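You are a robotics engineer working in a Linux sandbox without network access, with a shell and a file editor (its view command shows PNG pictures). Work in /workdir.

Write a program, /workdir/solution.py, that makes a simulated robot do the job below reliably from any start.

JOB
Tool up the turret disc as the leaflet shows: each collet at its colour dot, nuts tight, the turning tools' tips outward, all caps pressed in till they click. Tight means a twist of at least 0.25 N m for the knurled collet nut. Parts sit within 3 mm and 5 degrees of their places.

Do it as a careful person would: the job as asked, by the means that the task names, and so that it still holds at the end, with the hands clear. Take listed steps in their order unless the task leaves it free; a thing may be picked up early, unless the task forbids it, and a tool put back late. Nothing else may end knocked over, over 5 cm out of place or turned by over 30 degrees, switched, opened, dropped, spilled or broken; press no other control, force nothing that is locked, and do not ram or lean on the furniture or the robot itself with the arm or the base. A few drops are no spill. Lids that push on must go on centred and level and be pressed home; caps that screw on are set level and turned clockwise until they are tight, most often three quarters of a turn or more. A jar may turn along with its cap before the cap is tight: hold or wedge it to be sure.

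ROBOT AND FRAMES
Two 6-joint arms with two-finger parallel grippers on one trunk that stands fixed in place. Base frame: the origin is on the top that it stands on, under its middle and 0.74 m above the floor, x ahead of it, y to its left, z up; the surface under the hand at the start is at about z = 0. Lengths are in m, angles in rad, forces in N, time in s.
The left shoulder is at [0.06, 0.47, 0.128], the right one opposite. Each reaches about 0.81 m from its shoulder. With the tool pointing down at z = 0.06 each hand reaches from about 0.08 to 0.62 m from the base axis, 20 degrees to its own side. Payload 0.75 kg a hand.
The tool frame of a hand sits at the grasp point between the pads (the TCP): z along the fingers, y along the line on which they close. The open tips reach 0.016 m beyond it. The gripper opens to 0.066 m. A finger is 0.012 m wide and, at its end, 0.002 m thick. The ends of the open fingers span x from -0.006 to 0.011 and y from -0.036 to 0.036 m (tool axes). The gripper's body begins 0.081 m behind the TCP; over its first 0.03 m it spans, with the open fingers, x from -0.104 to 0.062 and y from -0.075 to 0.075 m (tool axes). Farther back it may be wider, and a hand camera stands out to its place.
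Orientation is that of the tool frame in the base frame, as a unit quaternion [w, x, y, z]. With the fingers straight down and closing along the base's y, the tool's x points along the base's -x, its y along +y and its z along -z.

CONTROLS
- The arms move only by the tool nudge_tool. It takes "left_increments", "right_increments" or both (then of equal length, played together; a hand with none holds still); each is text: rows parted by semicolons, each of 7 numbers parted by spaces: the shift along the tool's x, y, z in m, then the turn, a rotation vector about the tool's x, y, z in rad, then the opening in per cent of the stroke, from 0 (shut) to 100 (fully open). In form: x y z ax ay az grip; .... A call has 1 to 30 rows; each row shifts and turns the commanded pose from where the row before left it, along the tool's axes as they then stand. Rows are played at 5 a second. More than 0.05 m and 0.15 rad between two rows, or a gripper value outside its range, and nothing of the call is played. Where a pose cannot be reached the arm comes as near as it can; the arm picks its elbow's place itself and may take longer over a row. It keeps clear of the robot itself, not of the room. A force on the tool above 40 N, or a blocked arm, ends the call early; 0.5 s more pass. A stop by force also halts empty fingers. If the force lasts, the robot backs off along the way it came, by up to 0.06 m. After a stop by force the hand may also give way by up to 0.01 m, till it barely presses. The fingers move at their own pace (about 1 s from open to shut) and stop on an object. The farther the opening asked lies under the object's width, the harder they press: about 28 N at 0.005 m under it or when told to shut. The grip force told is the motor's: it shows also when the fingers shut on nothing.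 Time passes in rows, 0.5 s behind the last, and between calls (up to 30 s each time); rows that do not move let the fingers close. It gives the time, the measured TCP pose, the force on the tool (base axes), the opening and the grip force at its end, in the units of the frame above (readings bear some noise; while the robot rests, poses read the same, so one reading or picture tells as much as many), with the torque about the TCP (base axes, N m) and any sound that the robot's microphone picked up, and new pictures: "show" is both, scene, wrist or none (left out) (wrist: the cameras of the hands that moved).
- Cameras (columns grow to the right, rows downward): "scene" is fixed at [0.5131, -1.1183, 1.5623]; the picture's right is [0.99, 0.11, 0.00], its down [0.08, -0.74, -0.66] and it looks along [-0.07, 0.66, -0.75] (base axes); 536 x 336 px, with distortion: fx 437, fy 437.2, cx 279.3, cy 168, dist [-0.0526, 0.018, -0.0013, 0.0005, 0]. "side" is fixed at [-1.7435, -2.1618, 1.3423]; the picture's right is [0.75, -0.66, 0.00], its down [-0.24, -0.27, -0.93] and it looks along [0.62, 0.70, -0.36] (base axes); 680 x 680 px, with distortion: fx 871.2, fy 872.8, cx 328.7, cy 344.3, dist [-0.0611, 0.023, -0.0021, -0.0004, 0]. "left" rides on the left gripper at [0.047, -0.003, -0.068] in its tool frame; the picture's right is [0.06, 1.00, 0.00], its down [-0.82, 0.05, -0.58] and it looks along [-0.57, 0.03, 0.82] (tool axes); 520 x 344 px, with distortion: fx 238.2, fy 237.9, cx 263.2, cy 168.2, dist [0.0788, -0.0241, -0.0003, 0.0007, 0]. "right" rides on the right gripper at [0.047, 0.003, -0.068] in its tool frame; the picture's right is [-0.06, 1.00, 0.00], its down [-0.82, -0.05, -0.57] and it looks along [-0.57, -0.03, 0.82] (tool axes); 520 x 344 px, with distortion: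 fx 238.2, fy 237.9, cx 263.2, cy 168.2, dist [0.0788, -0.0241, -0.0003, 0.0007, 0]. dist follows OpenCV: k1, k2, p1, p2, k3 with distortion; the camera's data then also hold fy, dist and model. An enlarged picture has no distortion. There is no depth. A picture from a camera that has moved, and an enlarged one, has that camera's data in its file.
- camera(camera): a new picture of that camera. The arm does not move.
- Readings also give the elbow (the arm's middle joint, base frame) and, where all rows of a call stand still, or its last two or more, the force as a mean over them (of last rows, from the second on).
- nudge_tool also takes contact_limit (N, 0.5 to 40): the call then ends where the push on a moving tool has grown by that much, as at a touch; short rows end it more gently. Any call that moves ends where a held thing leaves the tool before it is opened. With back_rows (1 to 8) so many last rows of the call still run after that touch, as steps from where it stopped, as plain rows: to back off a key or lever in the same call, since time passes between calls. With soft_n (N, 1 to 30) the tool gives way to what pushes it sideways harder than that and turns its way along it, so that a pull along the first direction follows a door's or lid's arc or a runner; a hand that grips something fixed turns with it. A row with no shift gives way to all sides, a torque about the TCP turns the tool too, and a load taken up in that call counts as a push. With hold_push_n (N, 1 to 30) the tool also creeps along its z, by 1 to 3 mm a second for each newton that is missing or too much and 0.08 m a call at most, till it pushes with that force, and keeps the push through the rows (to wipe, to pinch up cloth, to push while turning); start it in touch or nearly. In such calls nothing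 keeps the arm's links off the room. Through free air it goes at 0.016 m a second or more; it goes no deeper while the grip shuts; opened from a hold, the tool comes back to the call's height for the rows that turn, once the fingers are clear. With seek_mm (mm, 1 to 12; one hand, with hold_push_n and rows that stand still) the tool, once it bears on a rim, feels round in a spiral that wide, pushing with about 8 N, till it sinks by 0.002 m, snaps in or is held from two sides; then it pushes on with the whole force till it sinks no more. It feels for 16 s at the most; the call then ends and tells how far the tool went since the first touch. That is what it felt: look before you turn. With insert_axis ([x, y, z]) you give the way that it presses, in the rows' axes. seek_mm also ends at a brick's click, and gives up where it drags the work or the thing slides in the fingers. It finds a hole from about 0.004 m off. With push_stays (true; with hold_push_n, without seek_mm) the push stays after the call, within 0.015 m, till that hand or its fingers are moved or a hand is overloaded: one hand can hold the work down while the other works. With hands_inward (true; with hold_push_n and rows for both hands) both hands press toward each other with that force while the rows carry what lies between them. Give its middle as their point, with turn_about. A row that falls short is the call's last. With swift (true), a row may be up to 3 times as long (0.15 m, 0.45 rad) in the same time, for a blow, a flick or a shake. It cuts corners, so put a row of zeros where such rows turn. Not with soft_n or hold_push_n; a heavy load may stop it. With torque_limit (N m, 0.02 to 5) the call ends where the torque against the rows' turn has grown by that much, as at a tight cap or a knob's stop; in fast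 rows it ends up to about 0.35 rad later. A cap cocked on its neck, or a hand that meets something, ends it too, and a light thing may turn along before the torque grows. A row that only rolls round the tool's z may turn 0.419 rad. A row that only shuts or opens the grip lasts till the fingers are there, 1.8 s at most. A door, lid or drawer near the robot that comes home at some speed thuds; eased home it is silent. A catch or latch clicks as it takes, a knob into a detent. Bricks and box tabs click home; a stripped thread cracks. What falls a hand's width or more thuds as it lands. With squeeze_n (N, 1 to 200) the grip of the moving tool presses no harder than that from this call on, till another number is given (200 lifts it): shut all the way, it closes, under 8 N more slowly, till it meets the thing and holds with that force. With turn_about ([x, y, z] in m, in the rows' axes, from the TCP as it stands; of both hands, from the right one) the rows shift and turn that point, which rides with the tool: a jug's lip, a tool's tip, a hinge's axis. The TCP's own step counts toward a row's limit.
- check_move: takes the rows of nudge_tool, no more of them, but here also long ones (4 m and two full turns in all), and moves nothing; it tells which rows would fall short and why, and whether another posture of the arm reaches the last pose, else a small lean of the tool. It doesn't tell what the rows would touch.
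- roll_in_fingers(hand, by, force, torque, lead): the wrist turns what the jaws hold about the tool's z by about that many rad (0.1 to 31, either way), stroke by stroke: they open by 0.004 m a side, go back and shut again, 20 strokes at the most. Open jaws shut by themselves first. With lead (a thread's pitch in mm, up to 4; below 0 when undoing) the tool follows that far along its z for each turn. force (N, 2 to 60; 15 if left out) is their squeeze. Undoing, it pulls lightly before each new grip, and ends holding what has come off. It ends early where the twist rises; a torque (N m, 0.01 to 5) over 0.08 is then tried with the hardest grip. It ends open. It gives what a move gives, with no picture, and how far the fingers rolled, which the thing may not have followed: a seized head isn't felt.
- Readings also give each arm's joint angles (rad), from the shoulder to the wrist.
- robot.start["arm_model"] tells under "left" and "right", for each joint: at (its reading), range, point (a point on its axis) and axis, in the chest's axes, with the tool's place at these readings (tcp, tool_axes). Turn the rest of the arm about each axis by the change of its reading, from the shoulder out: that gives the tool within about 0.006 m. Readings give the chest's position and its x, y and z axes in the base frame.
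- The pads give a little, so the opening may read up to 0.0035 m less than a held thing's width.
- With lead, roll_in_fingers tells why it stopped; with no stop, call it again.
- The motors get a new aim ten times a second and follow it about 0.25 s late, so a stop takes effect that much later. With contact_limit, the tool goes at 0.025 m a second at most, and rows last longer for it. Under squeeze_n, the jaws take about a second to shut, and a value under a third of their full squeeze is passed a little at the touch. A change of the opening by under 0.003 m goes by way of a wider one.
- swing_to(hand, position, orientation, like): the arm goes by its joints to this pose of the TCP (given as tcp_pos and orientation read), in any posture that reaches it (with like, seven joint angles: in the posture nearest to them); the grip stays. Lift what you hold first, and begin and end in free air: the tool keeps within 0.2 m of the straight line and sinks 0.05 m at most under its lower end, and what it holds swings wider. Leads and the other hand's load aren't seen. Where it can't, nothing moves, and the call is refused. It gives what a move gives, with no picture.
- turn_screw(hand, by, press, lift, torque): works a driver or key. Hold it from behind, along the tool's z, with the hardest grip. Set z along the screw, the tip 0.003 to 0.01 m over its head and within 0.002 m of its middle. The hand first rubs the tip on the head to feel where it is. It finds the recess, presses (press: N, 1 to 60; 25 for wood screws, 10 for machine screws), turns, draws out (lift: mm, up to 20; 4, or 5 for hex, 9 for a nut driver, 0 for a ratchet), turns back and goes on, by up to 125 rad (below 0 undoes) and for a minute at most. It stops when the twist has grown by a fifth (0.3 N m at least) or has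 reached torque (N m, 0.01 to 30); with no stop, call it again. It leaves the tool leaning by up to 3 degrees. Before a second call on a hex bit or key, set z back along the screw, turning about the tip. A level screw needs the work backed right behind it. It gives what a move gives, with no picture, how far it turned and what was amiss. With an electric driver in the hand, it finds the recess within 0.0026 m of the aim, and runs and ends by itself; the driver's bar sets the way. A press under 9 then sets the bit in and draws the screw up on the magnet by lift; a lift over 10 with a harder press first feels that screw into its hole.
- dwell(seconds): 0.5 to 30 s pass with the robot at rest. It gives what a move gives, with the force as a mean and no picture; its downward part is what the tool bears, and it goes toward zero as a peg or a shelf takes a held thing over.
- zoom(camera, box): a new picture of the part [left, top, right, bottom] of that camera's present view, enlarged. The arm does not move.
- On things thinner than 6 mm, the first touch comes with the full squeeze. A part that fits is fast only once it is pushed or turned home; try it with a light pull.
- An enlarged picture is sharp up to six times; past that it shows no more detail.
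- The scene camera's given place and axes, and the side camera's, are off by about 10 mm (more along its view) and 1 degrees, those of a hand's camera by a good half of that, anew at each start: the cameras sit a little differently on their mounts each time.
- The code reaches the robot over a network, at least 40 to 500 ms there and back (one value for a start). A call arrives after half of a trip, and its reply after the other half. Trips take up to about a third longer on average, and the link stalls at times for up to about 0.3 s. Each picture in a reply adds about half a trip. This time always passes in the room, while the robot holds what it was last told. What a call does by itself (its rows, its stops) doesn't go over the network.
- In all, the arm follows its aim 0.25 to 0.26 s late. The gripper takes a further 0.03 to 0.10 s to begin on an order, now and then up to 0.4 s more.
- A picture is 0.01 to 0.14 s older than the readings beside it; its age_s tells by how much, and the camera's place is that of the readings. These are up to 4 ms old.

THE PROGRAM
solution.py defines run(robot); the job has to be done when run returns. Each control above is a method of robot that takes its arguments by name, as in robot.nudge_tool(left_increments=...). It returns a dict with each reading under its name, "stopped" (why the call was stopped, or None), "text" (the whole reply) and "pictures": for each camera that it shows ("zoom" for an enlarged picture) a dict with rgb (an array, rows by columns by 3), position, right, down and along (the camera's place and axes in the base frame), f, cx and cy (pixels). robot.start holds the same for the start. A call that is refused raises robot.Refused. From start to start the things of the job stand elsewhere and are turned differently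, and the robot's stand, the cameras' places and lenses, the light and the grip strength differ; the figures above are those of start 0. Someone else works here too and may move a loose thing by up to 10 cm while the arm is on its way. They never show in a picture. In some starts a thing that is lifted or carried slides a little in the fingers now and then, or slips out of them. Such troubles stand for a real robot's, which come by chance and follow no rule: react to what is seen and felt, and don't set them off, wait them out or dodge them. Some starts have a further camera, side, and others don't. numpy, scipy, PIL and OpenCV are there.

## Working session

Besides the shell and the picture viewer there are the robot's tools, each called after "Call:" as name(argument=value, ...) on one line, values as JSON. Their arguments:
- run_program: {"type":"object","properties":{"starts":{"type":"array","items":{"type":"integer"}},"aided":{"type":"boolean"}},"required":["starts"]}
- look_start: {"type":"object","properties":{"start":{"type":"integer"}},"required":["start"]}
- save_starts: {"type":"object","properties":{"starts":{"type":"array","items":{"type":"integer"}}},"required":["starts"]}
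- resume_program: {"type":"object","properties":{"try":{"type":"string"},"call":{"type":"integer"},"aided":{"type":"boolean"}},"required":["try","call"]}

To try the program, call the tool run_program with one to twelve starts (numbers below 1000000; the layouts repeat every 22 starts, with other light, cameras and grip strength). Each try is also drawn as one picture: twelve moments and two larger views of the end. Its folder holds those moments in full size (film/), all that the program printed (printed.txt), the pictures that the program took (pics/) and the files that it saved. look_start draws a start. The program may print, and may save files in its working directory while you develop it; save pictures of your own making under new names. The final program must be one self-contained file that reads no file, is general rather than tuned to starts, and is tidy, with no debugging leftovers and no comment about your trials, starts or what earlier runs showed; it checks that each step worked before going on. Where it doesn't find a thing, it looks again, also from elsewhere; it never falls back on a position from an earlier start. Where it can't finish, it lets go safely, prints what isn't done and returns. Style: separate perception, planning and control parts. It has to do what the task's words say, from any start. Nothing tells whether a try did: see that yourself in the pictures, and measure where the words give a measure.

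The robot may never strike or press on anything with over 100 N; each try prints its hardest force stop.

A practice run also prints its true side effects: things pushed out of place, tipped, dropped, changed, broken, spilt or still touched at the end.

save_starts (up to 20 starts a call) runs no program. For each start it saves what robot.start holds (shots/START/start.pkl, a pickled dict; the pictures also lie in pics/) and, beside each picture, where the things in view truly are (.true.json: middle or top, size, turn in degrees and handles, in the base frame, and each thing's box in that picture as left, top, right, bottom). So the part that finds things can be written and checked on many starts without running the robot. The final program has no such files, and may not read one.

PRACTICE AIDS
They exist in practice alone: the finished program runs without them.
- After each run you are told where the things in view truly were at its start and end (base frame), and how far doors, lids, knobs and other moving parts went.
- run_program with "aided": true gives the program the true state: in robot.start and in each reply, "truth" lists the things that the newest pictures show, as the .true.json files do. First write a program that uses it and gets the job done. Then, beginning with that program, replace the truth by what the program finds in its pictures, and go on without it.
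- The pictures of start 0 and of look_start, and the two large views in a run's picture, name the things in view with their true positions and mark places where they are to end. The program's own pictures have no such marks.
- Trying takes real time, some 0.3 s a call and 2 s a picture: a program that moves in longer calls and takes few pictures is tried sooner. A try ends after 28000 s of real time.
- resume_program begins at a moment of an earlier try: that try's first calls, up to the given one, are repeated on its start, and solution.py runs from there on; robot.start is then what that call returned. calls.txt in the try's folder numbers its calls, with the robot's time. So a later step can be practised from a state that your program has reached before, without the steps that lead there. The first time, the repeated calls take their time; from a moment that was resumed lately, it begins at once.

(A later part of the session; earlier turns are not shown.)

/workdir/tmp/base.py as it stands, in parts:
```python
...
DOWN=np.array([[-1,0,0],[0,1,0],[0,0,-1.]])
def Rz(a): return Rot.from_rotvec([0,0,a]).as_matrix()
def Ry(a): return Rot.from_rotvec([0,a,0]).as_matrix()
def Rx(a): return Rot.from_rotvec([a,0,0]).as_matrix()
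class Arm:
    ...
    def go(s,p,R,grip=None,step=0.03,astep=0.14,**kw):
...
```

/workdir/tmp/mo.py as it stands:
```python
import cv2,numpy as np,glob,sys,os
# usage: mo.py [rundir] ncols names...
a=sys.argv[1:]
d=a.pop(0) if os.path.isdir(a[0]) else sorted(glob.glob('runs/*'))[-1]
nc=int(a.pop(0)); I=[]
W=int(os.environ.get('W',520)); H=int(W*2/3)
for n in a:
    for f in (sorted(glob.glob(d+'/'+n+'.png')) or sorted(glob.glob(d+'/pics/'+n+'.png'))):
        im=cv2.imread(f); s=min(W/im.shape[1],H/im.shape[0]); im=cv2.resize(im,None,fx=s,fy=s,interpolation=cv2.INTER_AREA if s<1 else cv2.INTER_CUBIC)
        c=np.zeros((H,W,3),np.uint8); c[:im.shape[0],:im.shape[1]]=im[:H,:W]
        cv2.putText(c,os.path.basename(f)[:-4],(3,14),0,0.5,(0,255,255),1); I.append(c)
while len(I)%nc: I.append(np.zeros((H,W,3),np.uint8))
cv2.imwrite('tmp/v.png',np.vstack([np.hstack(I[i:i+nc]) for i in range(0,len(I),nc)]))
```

View /workdir/tmp/v.png

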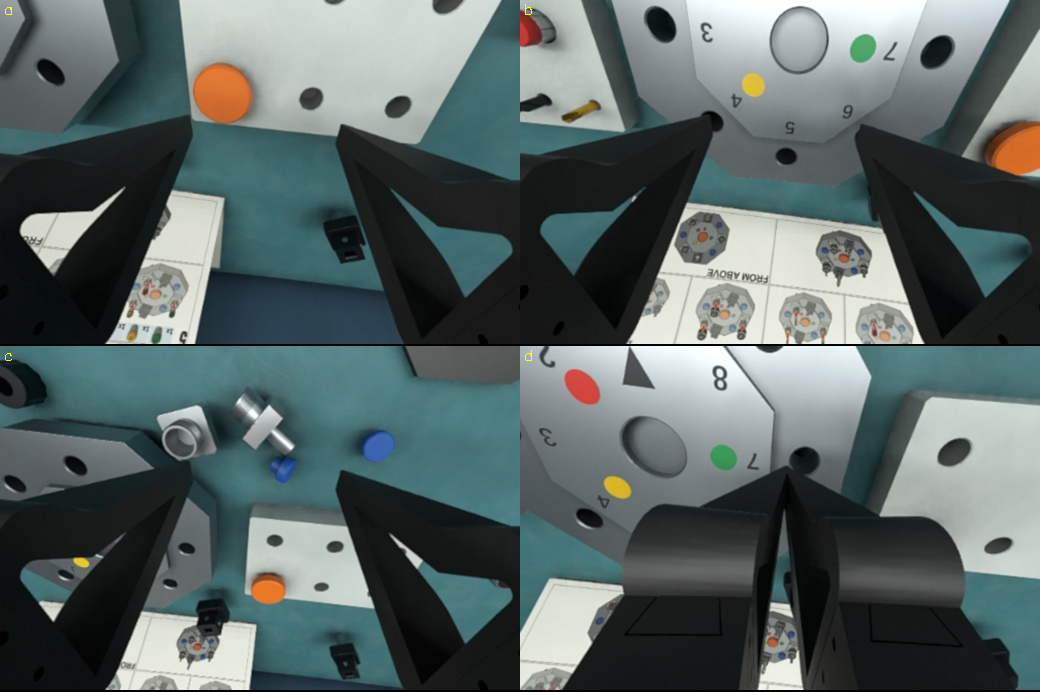

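```bash
cd /workdir; cat > tmp/lib.py <<'E'
import json,cv2,numpy as np,glob
def load(path):
    path=path.replace('.png','').replace('.json','')
    c=json.load(open(path+'.json')); c={k:(np.array(v) if isinstance(v,list) else v) for k,v in c.items()}
    c['rgb']=cv2.imread(path+'.png')[:,:,::-1].copy(); return c
def ray(c,u,v):
    K=np.array([[c['f'],0,c['cx']],[0,c.get('fy',c['f']),c['cy']],[0,0,1.]])
    x,y=cv2.undistortPoints(np.array([[[u,v]]],float),K,np.array(c.get('dist',np.zeros(5)),float))[0,0]
    d=x*c['right']+y*c['down']+c['along']; return d/np.linalg.norm(d)
def onz(c,u,v,z):
    d=ray(c,u,v); return c['position']+d*(z-c['position'][2])/d[2]
E
ls runs/007_start0/pics; python3 -c "
import json
for n in 'abcd': print([t['name'] for t in json.load(open('runs/007_start0/'+n+'.json'))])
import sys; sys.path.insert(0,'tmp')
from lib import *
c=load('runs/007_start0/pics/009_left'); print(onz(c,285,115,0.055), onz(c,134,100,0.06), onz(c,70,172,0.055))
c=load('runs/007_start0/pics/005_left'); print(onz(c,417,52,0.055), onz(c,279,40,0.06), onz(c,141,24,0.055),onz(c,266,156,0.055))
"
```

```text
000_left.json
000_left.png
000_right.json
000_right.png
000_scene.json
000_scene.png
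000_side.json
000_side.png
003_left.json
003_left.png
006_left.json
006_left.png
009_left.json
009_left.png
011_left.json
011_left.png
['collet holder', 'red collet', 'gold spot drill', 'collet holder', 'yellow collet', 'black twist drill', 'collet holder', 'green collet', 'silver reamer', 'turning holder', 'black facing tool', 'turning holder', 'silver threading tool', 'knurled collet nut', 'knurled collet nut', 'knurled collet nut']
['collet holder', 'red collet', 'gold spot drill', 'collet holder', 'yellow collet', 'black twist drill', 'collet holder', 'green collet', 'silver reamer', 'turning holder', 'black facing tool', 'turning holder', 'silver threading tool', 'knurled collet nut', 'knurled collet nut', 'knurled collet nut']
['collet holder', 'red collet', 'gold spot drill', 'collet holder', 'yellow collet', 'black twist drill', 'collet holder', 'green collet', 'silver reamer', 'turning holder', 'black facing tool', 'turning holder', 'silver threading tool', 'knurled collet nut', 'knurled collet nut', 'knurled collet nut']
['collet holder', 'red collet', 'gold spot drill', 'collet holder', 'yellow collet', 'black twist drill', 'collet holder', 'green collet', 'silver reamer', 'turning holder', 'black facing tool', 'turning holder', 'silver threading tool', 'knurled collet nut', 'knurled collet nut', 'knurled collet nut']
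[0.24382828 0.31972612 0.055     ] [0.23734534 0.18496391 0.06      ] [0.32559333 0.09507871 0.055     ]Traceback (most recent call last):
  File "<string>", line 7, in <module>
    c=load('runs/007_start0/pics/005_left'); print(onz(c,417,52,0.055), onz(c,279,40,0.06), onz(c,141,24,0.055),onz(c,266,156,0.055))
  File "/workdir/tmp/lib.py", line 4, in load
    c=json.load(open(path+'.json')); c={k:(np.array(v) if isinstance(v,list) else v) for k,v in c.items()}
                ~~~~^^^^^^^^^^^^^^
FileNotFoundError: [Errno 2] No such file or directory: 'runs/007_start0/pics/005_left.json'
```

```bash
cd /workdir; python3 -c "
import sys; sys.path.insert(0,'tmp')
from lib import *
c=load('runs/007_start0/pics/011_left'); print(onz(c,285,115,0.055), onz(c,134,100,0.06), onz(c,70,172,0.055))
c=load('runs/007_start0/pics/006_left'); print(onz(c,417,52,0.055), onz(c,279,40,0.06), onz(c,141,24,0.055),onz(c,266,156,0.055))
"
cat tmp/base.py > solution.py; cat >> solution.py <<'E'
def brief(r,s='left'): print(r['t'],r[s+'_tcp_pos'],r[s+'_wrist_force'],r[s+'_finger_gap'],r['stopped'],[l for l in r['text'].split('\n') if not l.startswith(('t:','left_','right_','chest'))])
def run(robot):
    L=Arm(robot,'left'); R=Arm(robot,'right')
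    R.go([0.2,-0.35,0.3],DOWN)
    r=L.go([0.37,0.19,0.10],DOWN,grip=0,show='wrist'); brief(r)
E
```

```text
[0.37244011 0.20770626 0.055     ] [0.36675952 0.11283402 0.06      ] [0.42861772 0.04949019 0.055     ]
[0.3785158  0.20652065 0.055     ] [0.37458417 0.10789204 0.06      ] [0.37241468 0.0142962  0.055     ] [0.47162051 0.10541791 0.055     ]
```

```bash
cd /workdir; cat tmp/base.py > solution.py; cat >> solution.py <<'E'
def brief(r,s='left'): print(r['t'],r[s+'_tcp_pos'],r[s+'_wrist_force'],r[s+'_finger_gap'],r['stopped'],[l for l in r['text'].split('\n') if not l.startswith(('t:','left','right','chest'))])
def run(robot):
    L=Arm(robot,'left'); R=Arm(robot,'right')
    R.go([0.2,-0.35,0.3],DOWN)
    r=L.go([0.375,0.207,0.10],DOWN,grip=0,show='wrist'); brief(r)
    for z in (0.08,0.07,0.062):
        r=L.go([0.375,0.207,z],DOWN,contact_limit=15,show='wrist'); brief(r)
    for i in range(8):
        a=np.radians(90+6*(i+1))
        r=L.go([0.375+0.095*np.cos(a),0.112+0.095*np.sin(a),0.062],DOWN,contact_limit=25,show='wrist'); brief(r)
        if r['stopped']: break
E
```

```text
(no output)
```

Call:
run_program(starts=[0], aided=true)

```text
start 0: the program ran to its end; ended at 14 s after 9 calls; force stops 1, the hardest at 40 N; side effects: none; picture: runs/008_start0/film.png
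truly, at the start (base frame, m): collet holder middle [0.351, 0.59, 0.037], turned -6.0 degrees; red collet middle [0.386, -0.119, 0.038], turned -90.0 degrees; gold spot drill middle [0.452, -0.098, 0.037], turned -90.0 degrees; collet holder middle [0.215, 0.288, 0.023], turned 144.0 degrees; yellow collet middle [0.386, -0.194, 0.038], turned -90.0 degrees; black twist drill middle [0.452, -0.146, 0.042], turned -90.0 degrees; collet holder middle [0.226, 0.214, 0.037], turned -161.0 degrees; green collet middle [0.386, -0.269, 0.038], turned -90.0 degrees; silver reamer middle [0.452, -0.194, 0.041], turned -90.0 degrees; turning holder middle [0.626, 0.483, 0.037], turned 120.0 degrees; black facing tool middle [0.443, -0.242, 0.039], turned -90.0 degrees; turning holder middle [0.532, 0.228, 0.037], turned -162.0 degrees; silver threading tool middle [0.444, -0.29, 0.039], turned -90.0 degrees; knurled collet nut middle [0.208, 0.031, 0.013], turned -90.0 degrees; knurled collet nut middle [0.293, -0.125, 0.013], turned 59.0 degrees; knurled collet nut middle [0.248, -0.215, 0.013], turned 95.0 degrees
truly, at the end (base frame, m): collet holder middle [0.351, 0.59, 0.037], turned -6.0 degrees; red collet middle [0.386, -0.119, 0.038], turned -90.0 degrees; collet holder middle [0.215, 0.288, 0.023], turned 144.0 degrees; yellow collet middle [0.386, -0.194, 0.038], turned -90.0 degrees; black twist drill middle [0.452, -0.146, 0.042], turned -90.0 degrees; collet holder middle [0.226, 0.214, 0.037], turned -161.0 degrees; green collet middle [0.386, -0.269, 0.038], turned -90.0 degrees; silver reamer middle [0.452, -0.194, 0.041], turned -90.0 degrees; turning holder middle [0.626, 0.483, 0.037], turned 120.0 degrees; black facing tool middle [0.443, -0.242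, 0.039], turned -90.0 degrees; turning holder middle [0.532, 0.228, 0.037], turned -162.0 degrees; silver threading tool middle [0.444, -0.29, 0.039], turned -90.0 degrees; knurled collet nut middle [0.208, 0.031, 0.013], turned -90.0 degrees; knurled collet nut middle [0.293, -0.125, 0.013], turned 59.0 degrees; knurled collet nut middle [0.248, -0.215, 0.013], turned 95.0 degrees; blue blanking cap middle [0.126, 0.239, 0.012], turned 167.0 degrees
4.6 [0.376, 0.2057, 0.1055] [1.9, -0.9, 3.5] 0.0 None []
6.2 [0.377, 0.2051, 0.0851] [1.4, -1.7, 3.0] 0.0 None []
7.4 [0.3765, 0.2046, 0.0747] [2.3, -1.0, 4.3] 0.0 None []
8.6 [0.3765, 0.2046, 0.0672] [1.3, -1.2, 3.8] 0.0 None []
9.8 [0.3738, 0.2055, 0.0635] [14.2, -8.6, 3.4] 0.0 None []
11.0 [0.3737, 0.2058, 0.0636] [22.1, -13.7, -0.9] 0.0 None []
12.2 [0.3734, 0.206, 0.0642] [34.0, -18.2, -7.3] 0.0 None []
13.4 [0.3739, 0.2051, 0.0643] [2.0, -2.2, -0.8] 0.0 stopped in row 1 (left hand): the force on the tool passed its limit at 40 N (the readings are from after the stop); the commanded pose is now the measured one ['stops so far: 1, the hardest at 40 N', 'stopped in row 1 (left hand): the force on the tool passed its limit at 40 N (the readings are from after the stop); the commanded pose is now the measured one']
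```

```bash
cd /workdir; W=390 python3 tmp/mo.py 4 '0??_left'
```

```text
(no output)
```

View /workdir/tmp/v.png

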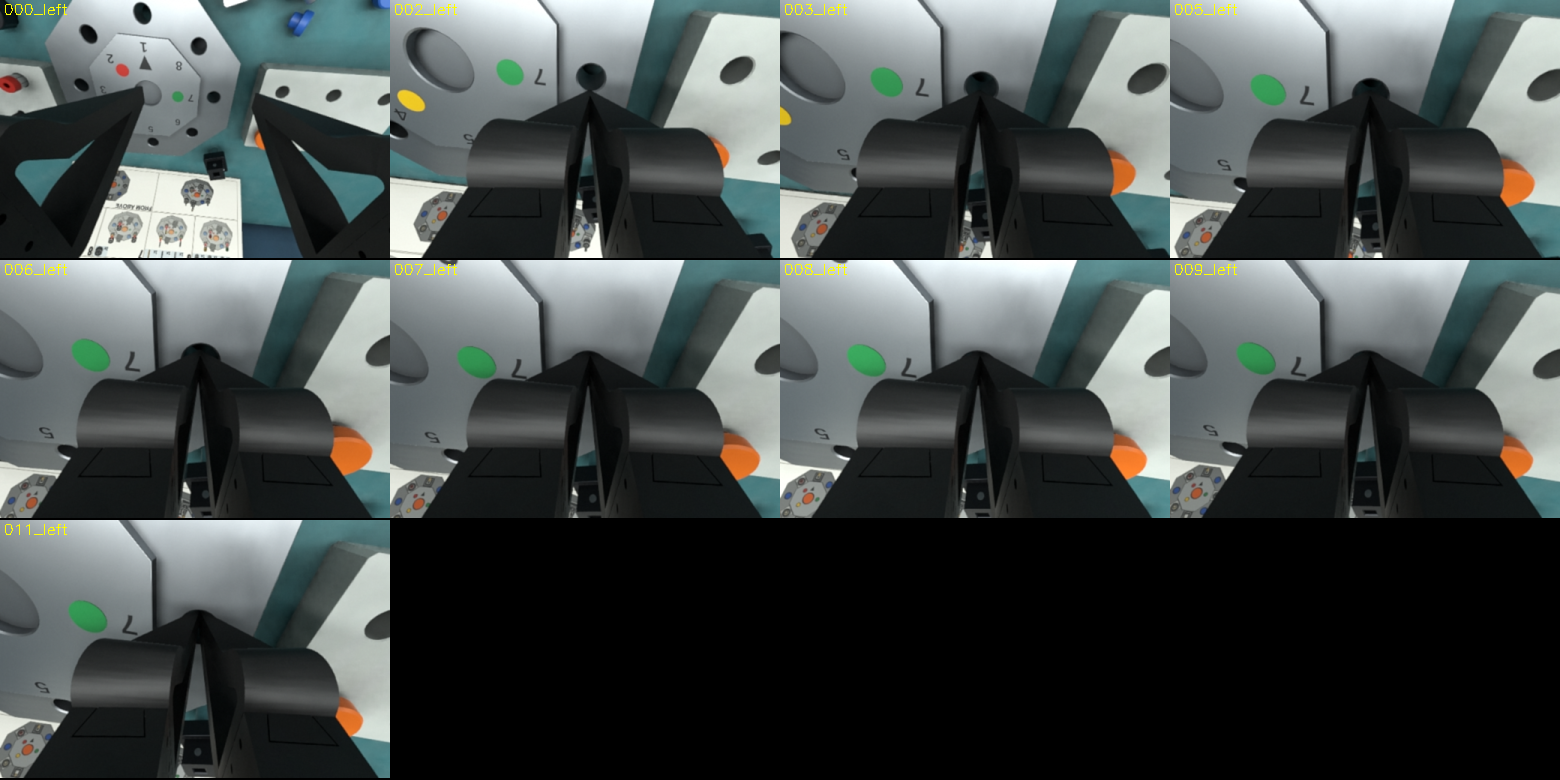

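```bash
cd /workdir; cat tmp/base.py > solution.py; cat >> solution.py <<'E'
import pickle
def run(robot):
    t0=time.time()
    L=Arm(robot,'left'); R=Arm(robot,'right')
    R.go([0.2,-0.35,0.3],DOWN)
    rng=np.random.default_rng(1); data=[]
    C=np.array([0.375,0.11,0.055])
    def shot(A,p,Rm,grip=100):
        A.go(p,Rm,grip=grip,step=0.045)
        r=robot.nudge_tool(**{A.side+'_increments':'0 0 0 0 0 0 %d'%grip},show='wrist')
        cam=r['pictures'][A.side]
        data.append(dict(side=A.side,cmd=(p,Rm),cam=cam,r={k:v for k,v in r.items() if k!='pictures'}))
    def view(A,yaw,tiltx,tilty,dist,aim):
        Rm=Rx(tiltx)@Ry(tilty)@Rz(yaw)@DOWN
        d=Rm@np.array([-0.28,0,0.96])
        p=aim-d*dist-Rm@np.array([0.047,0,-0.068])
        return p,Rm
    def reach(A,p,Rm):
        sh=np.array([0.06,0.47 if A.side=='left' else -0.47,0.128]); w=p-0.2*Rm[:,2]
        return np.linalg.norm(w-sh)<0.59 and p[2]>0.13
    for A,n in((L,30),(R,14)):
        k=0
        while k<n:
            y0=-0.6 if A.side=='left' else 0.9
            p,Rm=view(A,y0+rng.uniform(-1.5,1.5),rng.uniform(-0.5,0.5),rng.uniform(-0.5,0.3),rng.uniform(0.17,0.3),C+rng.uniform(-0.04,0.04,3)*[1,1,0])
            if not reach(A,p,Rm): continue
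            shot(A,p,Rm); k+=1
        if A is L: L.go([0.25,0.45,0.3],DOWN)
    pickle.dump(dict(data=data,model=robot.start['arm_model']),open('cal.pkl','wb'))
    print('real time',time.time()-t0)
E
```

```text
(no output)
```

Call:
run_program(starts=[0,22,44])

```text
start 0: the program ran to its end; ended at 157 s after 90 calls; force stops 0; side effects: none; picture: runs/009_start0/film.png
truly, at the start (base frame, m): collet holder middle [0.351, 0.59, 0.037], turned -6.0 degrees; red collet middle [0.386, -0.119, 0.038], turned -90.0 degrees; gold spot drill middle [0.452, -0.098, 0.037], turned -90.0 degrees; collet holder middle [0.215, 0.288, 0.023], turned 144.0 degrees; yellow collet middle [0.386, -0.194, 0.038], turned -90.0 degrees; black twist drill middle [0.452, -0.146, 0.042], turned -90.0 degrees; collet holder middle [0.226, 0.214, 0.037], turned -161.0 degrees; green collet middle [0.386, -0.269, 0.038], turned -90.0 degrees; silver reamer middle [0.452, -0.194, 0.041], turned -90.0 degrees; turning holder middle [0.626, 0.483, 0.037], turned 120.0 degrees; black facing tool middle [0.443, -0.242, 0.039], turned -90.0 degrees; turning holder middle [0.532, 0.228, 0.037], turned -162.0 degrees; silver threading tool middle [0.444, -0.29, 0.039], turned -90.0 degrees; knurled collet nut middle [0.208, 0.031, 0.013], turned -90.0 degrees; knurled collet nut middle [0.293, -0.125, 0.013], turned 59.0 degrees; knurled collet nut middle [0.248, -0.215, 0.013], turned 95.0 degrees
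truly, at the end (base frame, m): collet holder middle [0.351, 0.59, 0.037], turned -6.0 degrees; red collet middle [0.386, -0.119, 0.038], turned -90.0 degrees; gold spot drill middle [0.452, -0.098, 0.037], turned -90.0 degrees; collet holder middle [0.215, 0.288, 0.023], turned 144.0 degrees; yellow collet middle [0.386, -0.194, 0.038], turned -90.0 degrees; black twist drill middle [0.452, -0.146, 0.042], turned -90.0 degrees; collet holder middle [0.226, 0.214, 0.037], turned -161.0 degrees; green collet middle [0.386, -0.269, 0.038], turned -90.0 degrees; silver reamer middle [0.452, -0.194, 0.041], turned -90.0 degrees; turning holder middle [0.626, 0.483, 0.037], turned 120.0 degrees; black facing tool middle [0.443, -0.242, 0.039], turned -90.0 degrees; turning holder middle [0.532, 0.228, 0.037], turned -162.0 degrees; silver threading tool middle [0.444, -0.29, 0.039], turned -90.0 degrees; knurled collet nut middle [0.208, 0.031, 0.013], turned -90.0 degrees; knurled collet nut middle [0.293, -0.125, 0.013], turned 59.0 degrees; knurled collet nut middle [0.248, -0.215, 0.013], turned 95.0 degrees
real time 96.2529468536377

start 22: the program ran to its end; ended at 157 s after 90 calls; force stops 0; side effects: none; picture: runs/009_start22/film.png
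truly, at the start (base frame, m): collet holder middle [0.351, 0.59, 0.037], turned -6.0 degrees; red collet middle [0.386, -0.119, 0.038], turned -90.0 degrees; gold spot drill middle [0.452, -0.098, 0.037], turned -90.0 degrees; collet holder middle [0.215, 0.288, 0.023], turned 144.0 degrees; yellow collet middle [0.386, -0.194, 0.038], turned -90.0 degrees; black twist drill middle [0.452, -0.146, 0.042], turned -90.0 degrees; collet holder middle [0.226, 0.214, 0.037], turned -161.0 degrees; green collet middle [0.386, -0.269, 0.038], turned -90.0 degrees; silver reamer middle [0.452, -0.194, 0.041], turned -90.0 degrees; turning holder middle [0.626, 0.483, 0.037], turned 120.0 degrees; black facing tool middle [0.443, -0.242, 0.039], turned -90.0 degrees; turning holder middle [0.532, 0.228, 0.037], turned -162.0 degrees; silver threading tool middle [0.444, -0.29, 0.039], turned -90.0 degrees; knurled collet nut middle [0.208, 0.031, 0.013], turned -90.0 degrees; knurled collet nut middle [0.293, -0.125, 0.013], turned 59.0 degrees; knurled collet nut middle [0.248, -0.215, 0.013], turned 95.0 degrees
truly, at the end (base frame, m): collet holder middle [0.351, 0.59, 0.037], turned -6.0 degrees; red collet middle [0.386, -0.119, 0.038], turned -90.0 degrees; gold spot drill middle [0.452, -0.098, 0.037], turned -90.0 degrees; collet holder middle [0.215, 0.288, 0.023], turned 144.0 degrees; yellow collet middle [0.386, -0.194, 0.038], turned -90.0 degrees; black twist drill middle [0.452, -0.146, 0.042], turned -90.0 degrees; collet holder middle [0.226, 0.214, 0.037], turned -161.0 degrees; green collet middle [0.386, -0.269, 0.038], turned -90.0 degrees; silver reamer middle [0.452, -0.194, 0.041], turned -90.0 degrees; turning holder middle [0.626, 0.483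, 0.037], turned 120.0 degrees; black facing tool middle [0.443, -0.242, 0.039], turned -90.0 degrees; turning holder middle [0.532, 0.228, 0.037], turned -162.0 degrees; silver threading tool middle [0.444, -0.29, 0.039], turned -90.0 degrees; knurled collet nut middle [0.208, 0.031, 0.013], turned -90.0 degrees; knurled collet nut middle [0.293, -0.125, 0.013], turned 59.0 degrees; knurled collet nut middle [0.248, -0.215, 0.013], turned 95.0 degrees
real time 95.95480799674988

start 44: the program ran to its end; ended at 184 s after 90 calls; force stops 0; side effects: none; picture: runs/009_start44/film.png
truly, at the start (base frame, m): collet holder middle [0.351, 0.59, 0.037], turned -6.0 degrees; red collet middle [0.386, -0.119, 0.038], turned -90.0 degrees; gold spot drill middle [0.452, -0.098, 0.037], turned -90.0 degrees; collet holder middle [0.215, 0.288, 0.023], turned 144.0 degrees; yellow collet middle [0.386, -0.194, 0.038], turned -90.0 degrees; black twist drill middle [0.452, -0.146, 0.042], turned -90.0 degrees; collet holder middle [0.226, 0.214, 0.037], turned -161.0 degrees; green collet middle [0.386, -0.269, 0.038], turned -90.0 degrees; silver reamer middle [0.452, -0.194, 0.041], turned -90.0 degrees; turning holder middle [0.626, 0.483, 0.037], turned 120.0 degrees; black facing tool middle [0.443, -0.242, 0.039], turned -90.0 degrees; turning holder middle [0.532, 0.228, 0.037], turned -162.0 degrees; silver threading tool middle [0.444, -0.29, 0.039], turned -90.0 degrees; knurled collet nut middle [0.208, 0.031, 0.013], turned -90.0 degrees; knurled collet nut middle [0.293, -0.125, 0.013], turned 59.0 degrees; knurled collet nut middle [0.248, -0.215, 0.013], turned 95.0 degrees
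truly, at the end (base frame, m): collet holder middle [0.351, 0.59, 0.037], turned -6.0 degrees; red collet middle [0.386, -0.119, 0.038], turned -90.0 degrees; gold spot drill middle [0.452, -0.098, 0.037], turned -90.0 degrees; collet holder middle [0.215, 0.288, 0.023], turned 144.0 degrees; yellow collet middle [0.386, -0.194, 0.038], turned -90.0 degrees; black twist drill middle [0.452, -0.146, 0.042], turned -90.0 degrees; collet holder middle [0.226, 0.214, 0.037], turned -161.0 degrees; green collet middle [0.386, -0.269, 0.038], turned -90.0 degrees; silver reamer middle [0.452, -0.194, 0.041], turned -90.0 degrees; turning holder middle [0.626, 0.483, 0.037], turned 120.0 degrees; black facing tool middle [0.443, -0.242, 0.039], turned -90.0 degrees; turning holder middle [0.532, 0.228, 0.037], turned -162.0 degrees; silver threading tool middle [0.444, -0.29, 0.039], turned -90.0 degrees; knurled collet nut middle [0.208, 0.031, 0.013], turned -90.0 degrees; knurled collet nut middle [0.293, -0.125, 0.013], turned 59.0 degrees; knurled collet nut middle [0.248, -0.215, 0.013], turned 95.0 degrees
real time 106.87754607200623
```

```bash
cd /workdir; ls runs; D=$(ls -d runs/*start0 | tail -1); W=260 python3 tmp/mo.py $D 6 '0[0-3]?_left' '0[7-8]?_right'
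```

```text
002_start0
003_start0
004_start0
005_start0
006_start0
007_start0
008_start0
009_start0
009_start22
009_start44
```

View /workdir/tmp/v.png

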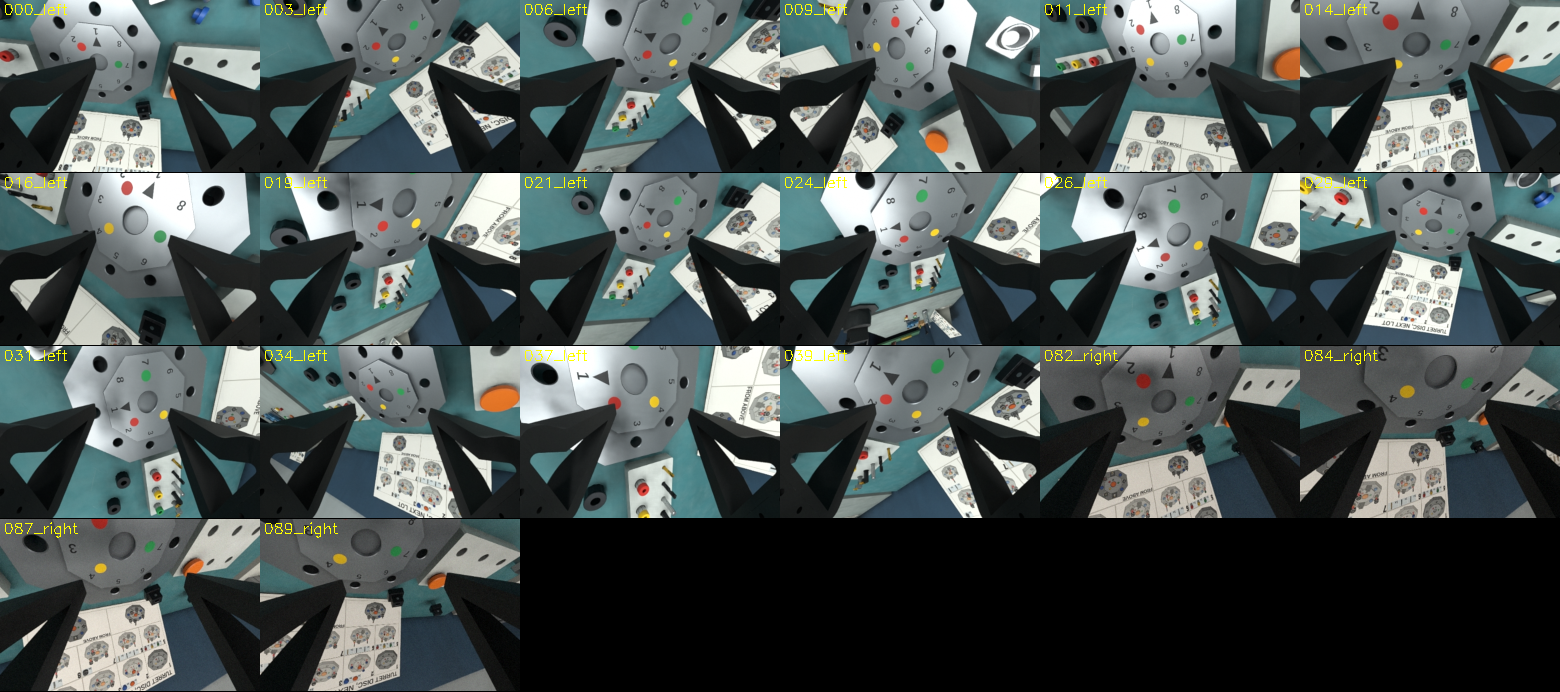

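```bash
cd /workdir; cat > tmp/rect.py <<'E'
import pickle,numpy as np,cv2
D=pickle.load(open('runs/009_start0/cal.pkl','rb'))['data']
def project(c,X):
    d=X-c['position']; x=d@c['right']/(d@c['along']); y=d@c['down']/(d@c['along'])
    k=c['dist']; r2=x*x+y*y; s=1+k[0]*r2+k[1]*r2*r2
    return np.stack([c['f']*x*s+c['cx'],c['fy']*y*s+c['cy']],-1)
out=[]
for i in (8,11,3):
    c=D[i]['cam']
    g=np.arange(-150,150,0.6)/1000
    X=np.stack(np.broadcast_arrays(0.375+g[None,:],0.11-g[:,None],0.055),-1)
    uv=project(c,X).astype(np.float32)
    out.append(cv2.remap(c['rgb'][:,:,::-1].copy(),uv[...,0],uv[...,1],cv2.INTER_CUBIC))
cv2.imwrite('tmp/v.png',np.hstack(out))
for d in D[:12]:
    print(np.round(1000*(d['r']['left_tcp_pos']-d['cmd'][0]),1))
E
python3 tmp/rect.py
```

```text
[-0.2  0.   3.9]
[-0.5 -1.1 -2.8]
[ 1.  -1.6 -2.2]
[-1.7  1.1  0.5]
[-3.1 -0.1  0.9]
[ 2.6 -0.7 -5.3]
[ 0.1 -1.3 -4.7]
[ 1.4  0.1 -7.5]
[ 0.2 -2.3 -2.2]
[-1.6  2.4 -1.2]
[-0.9  1.9 -0.3]
[-0.9 -1.2  4.2]
```

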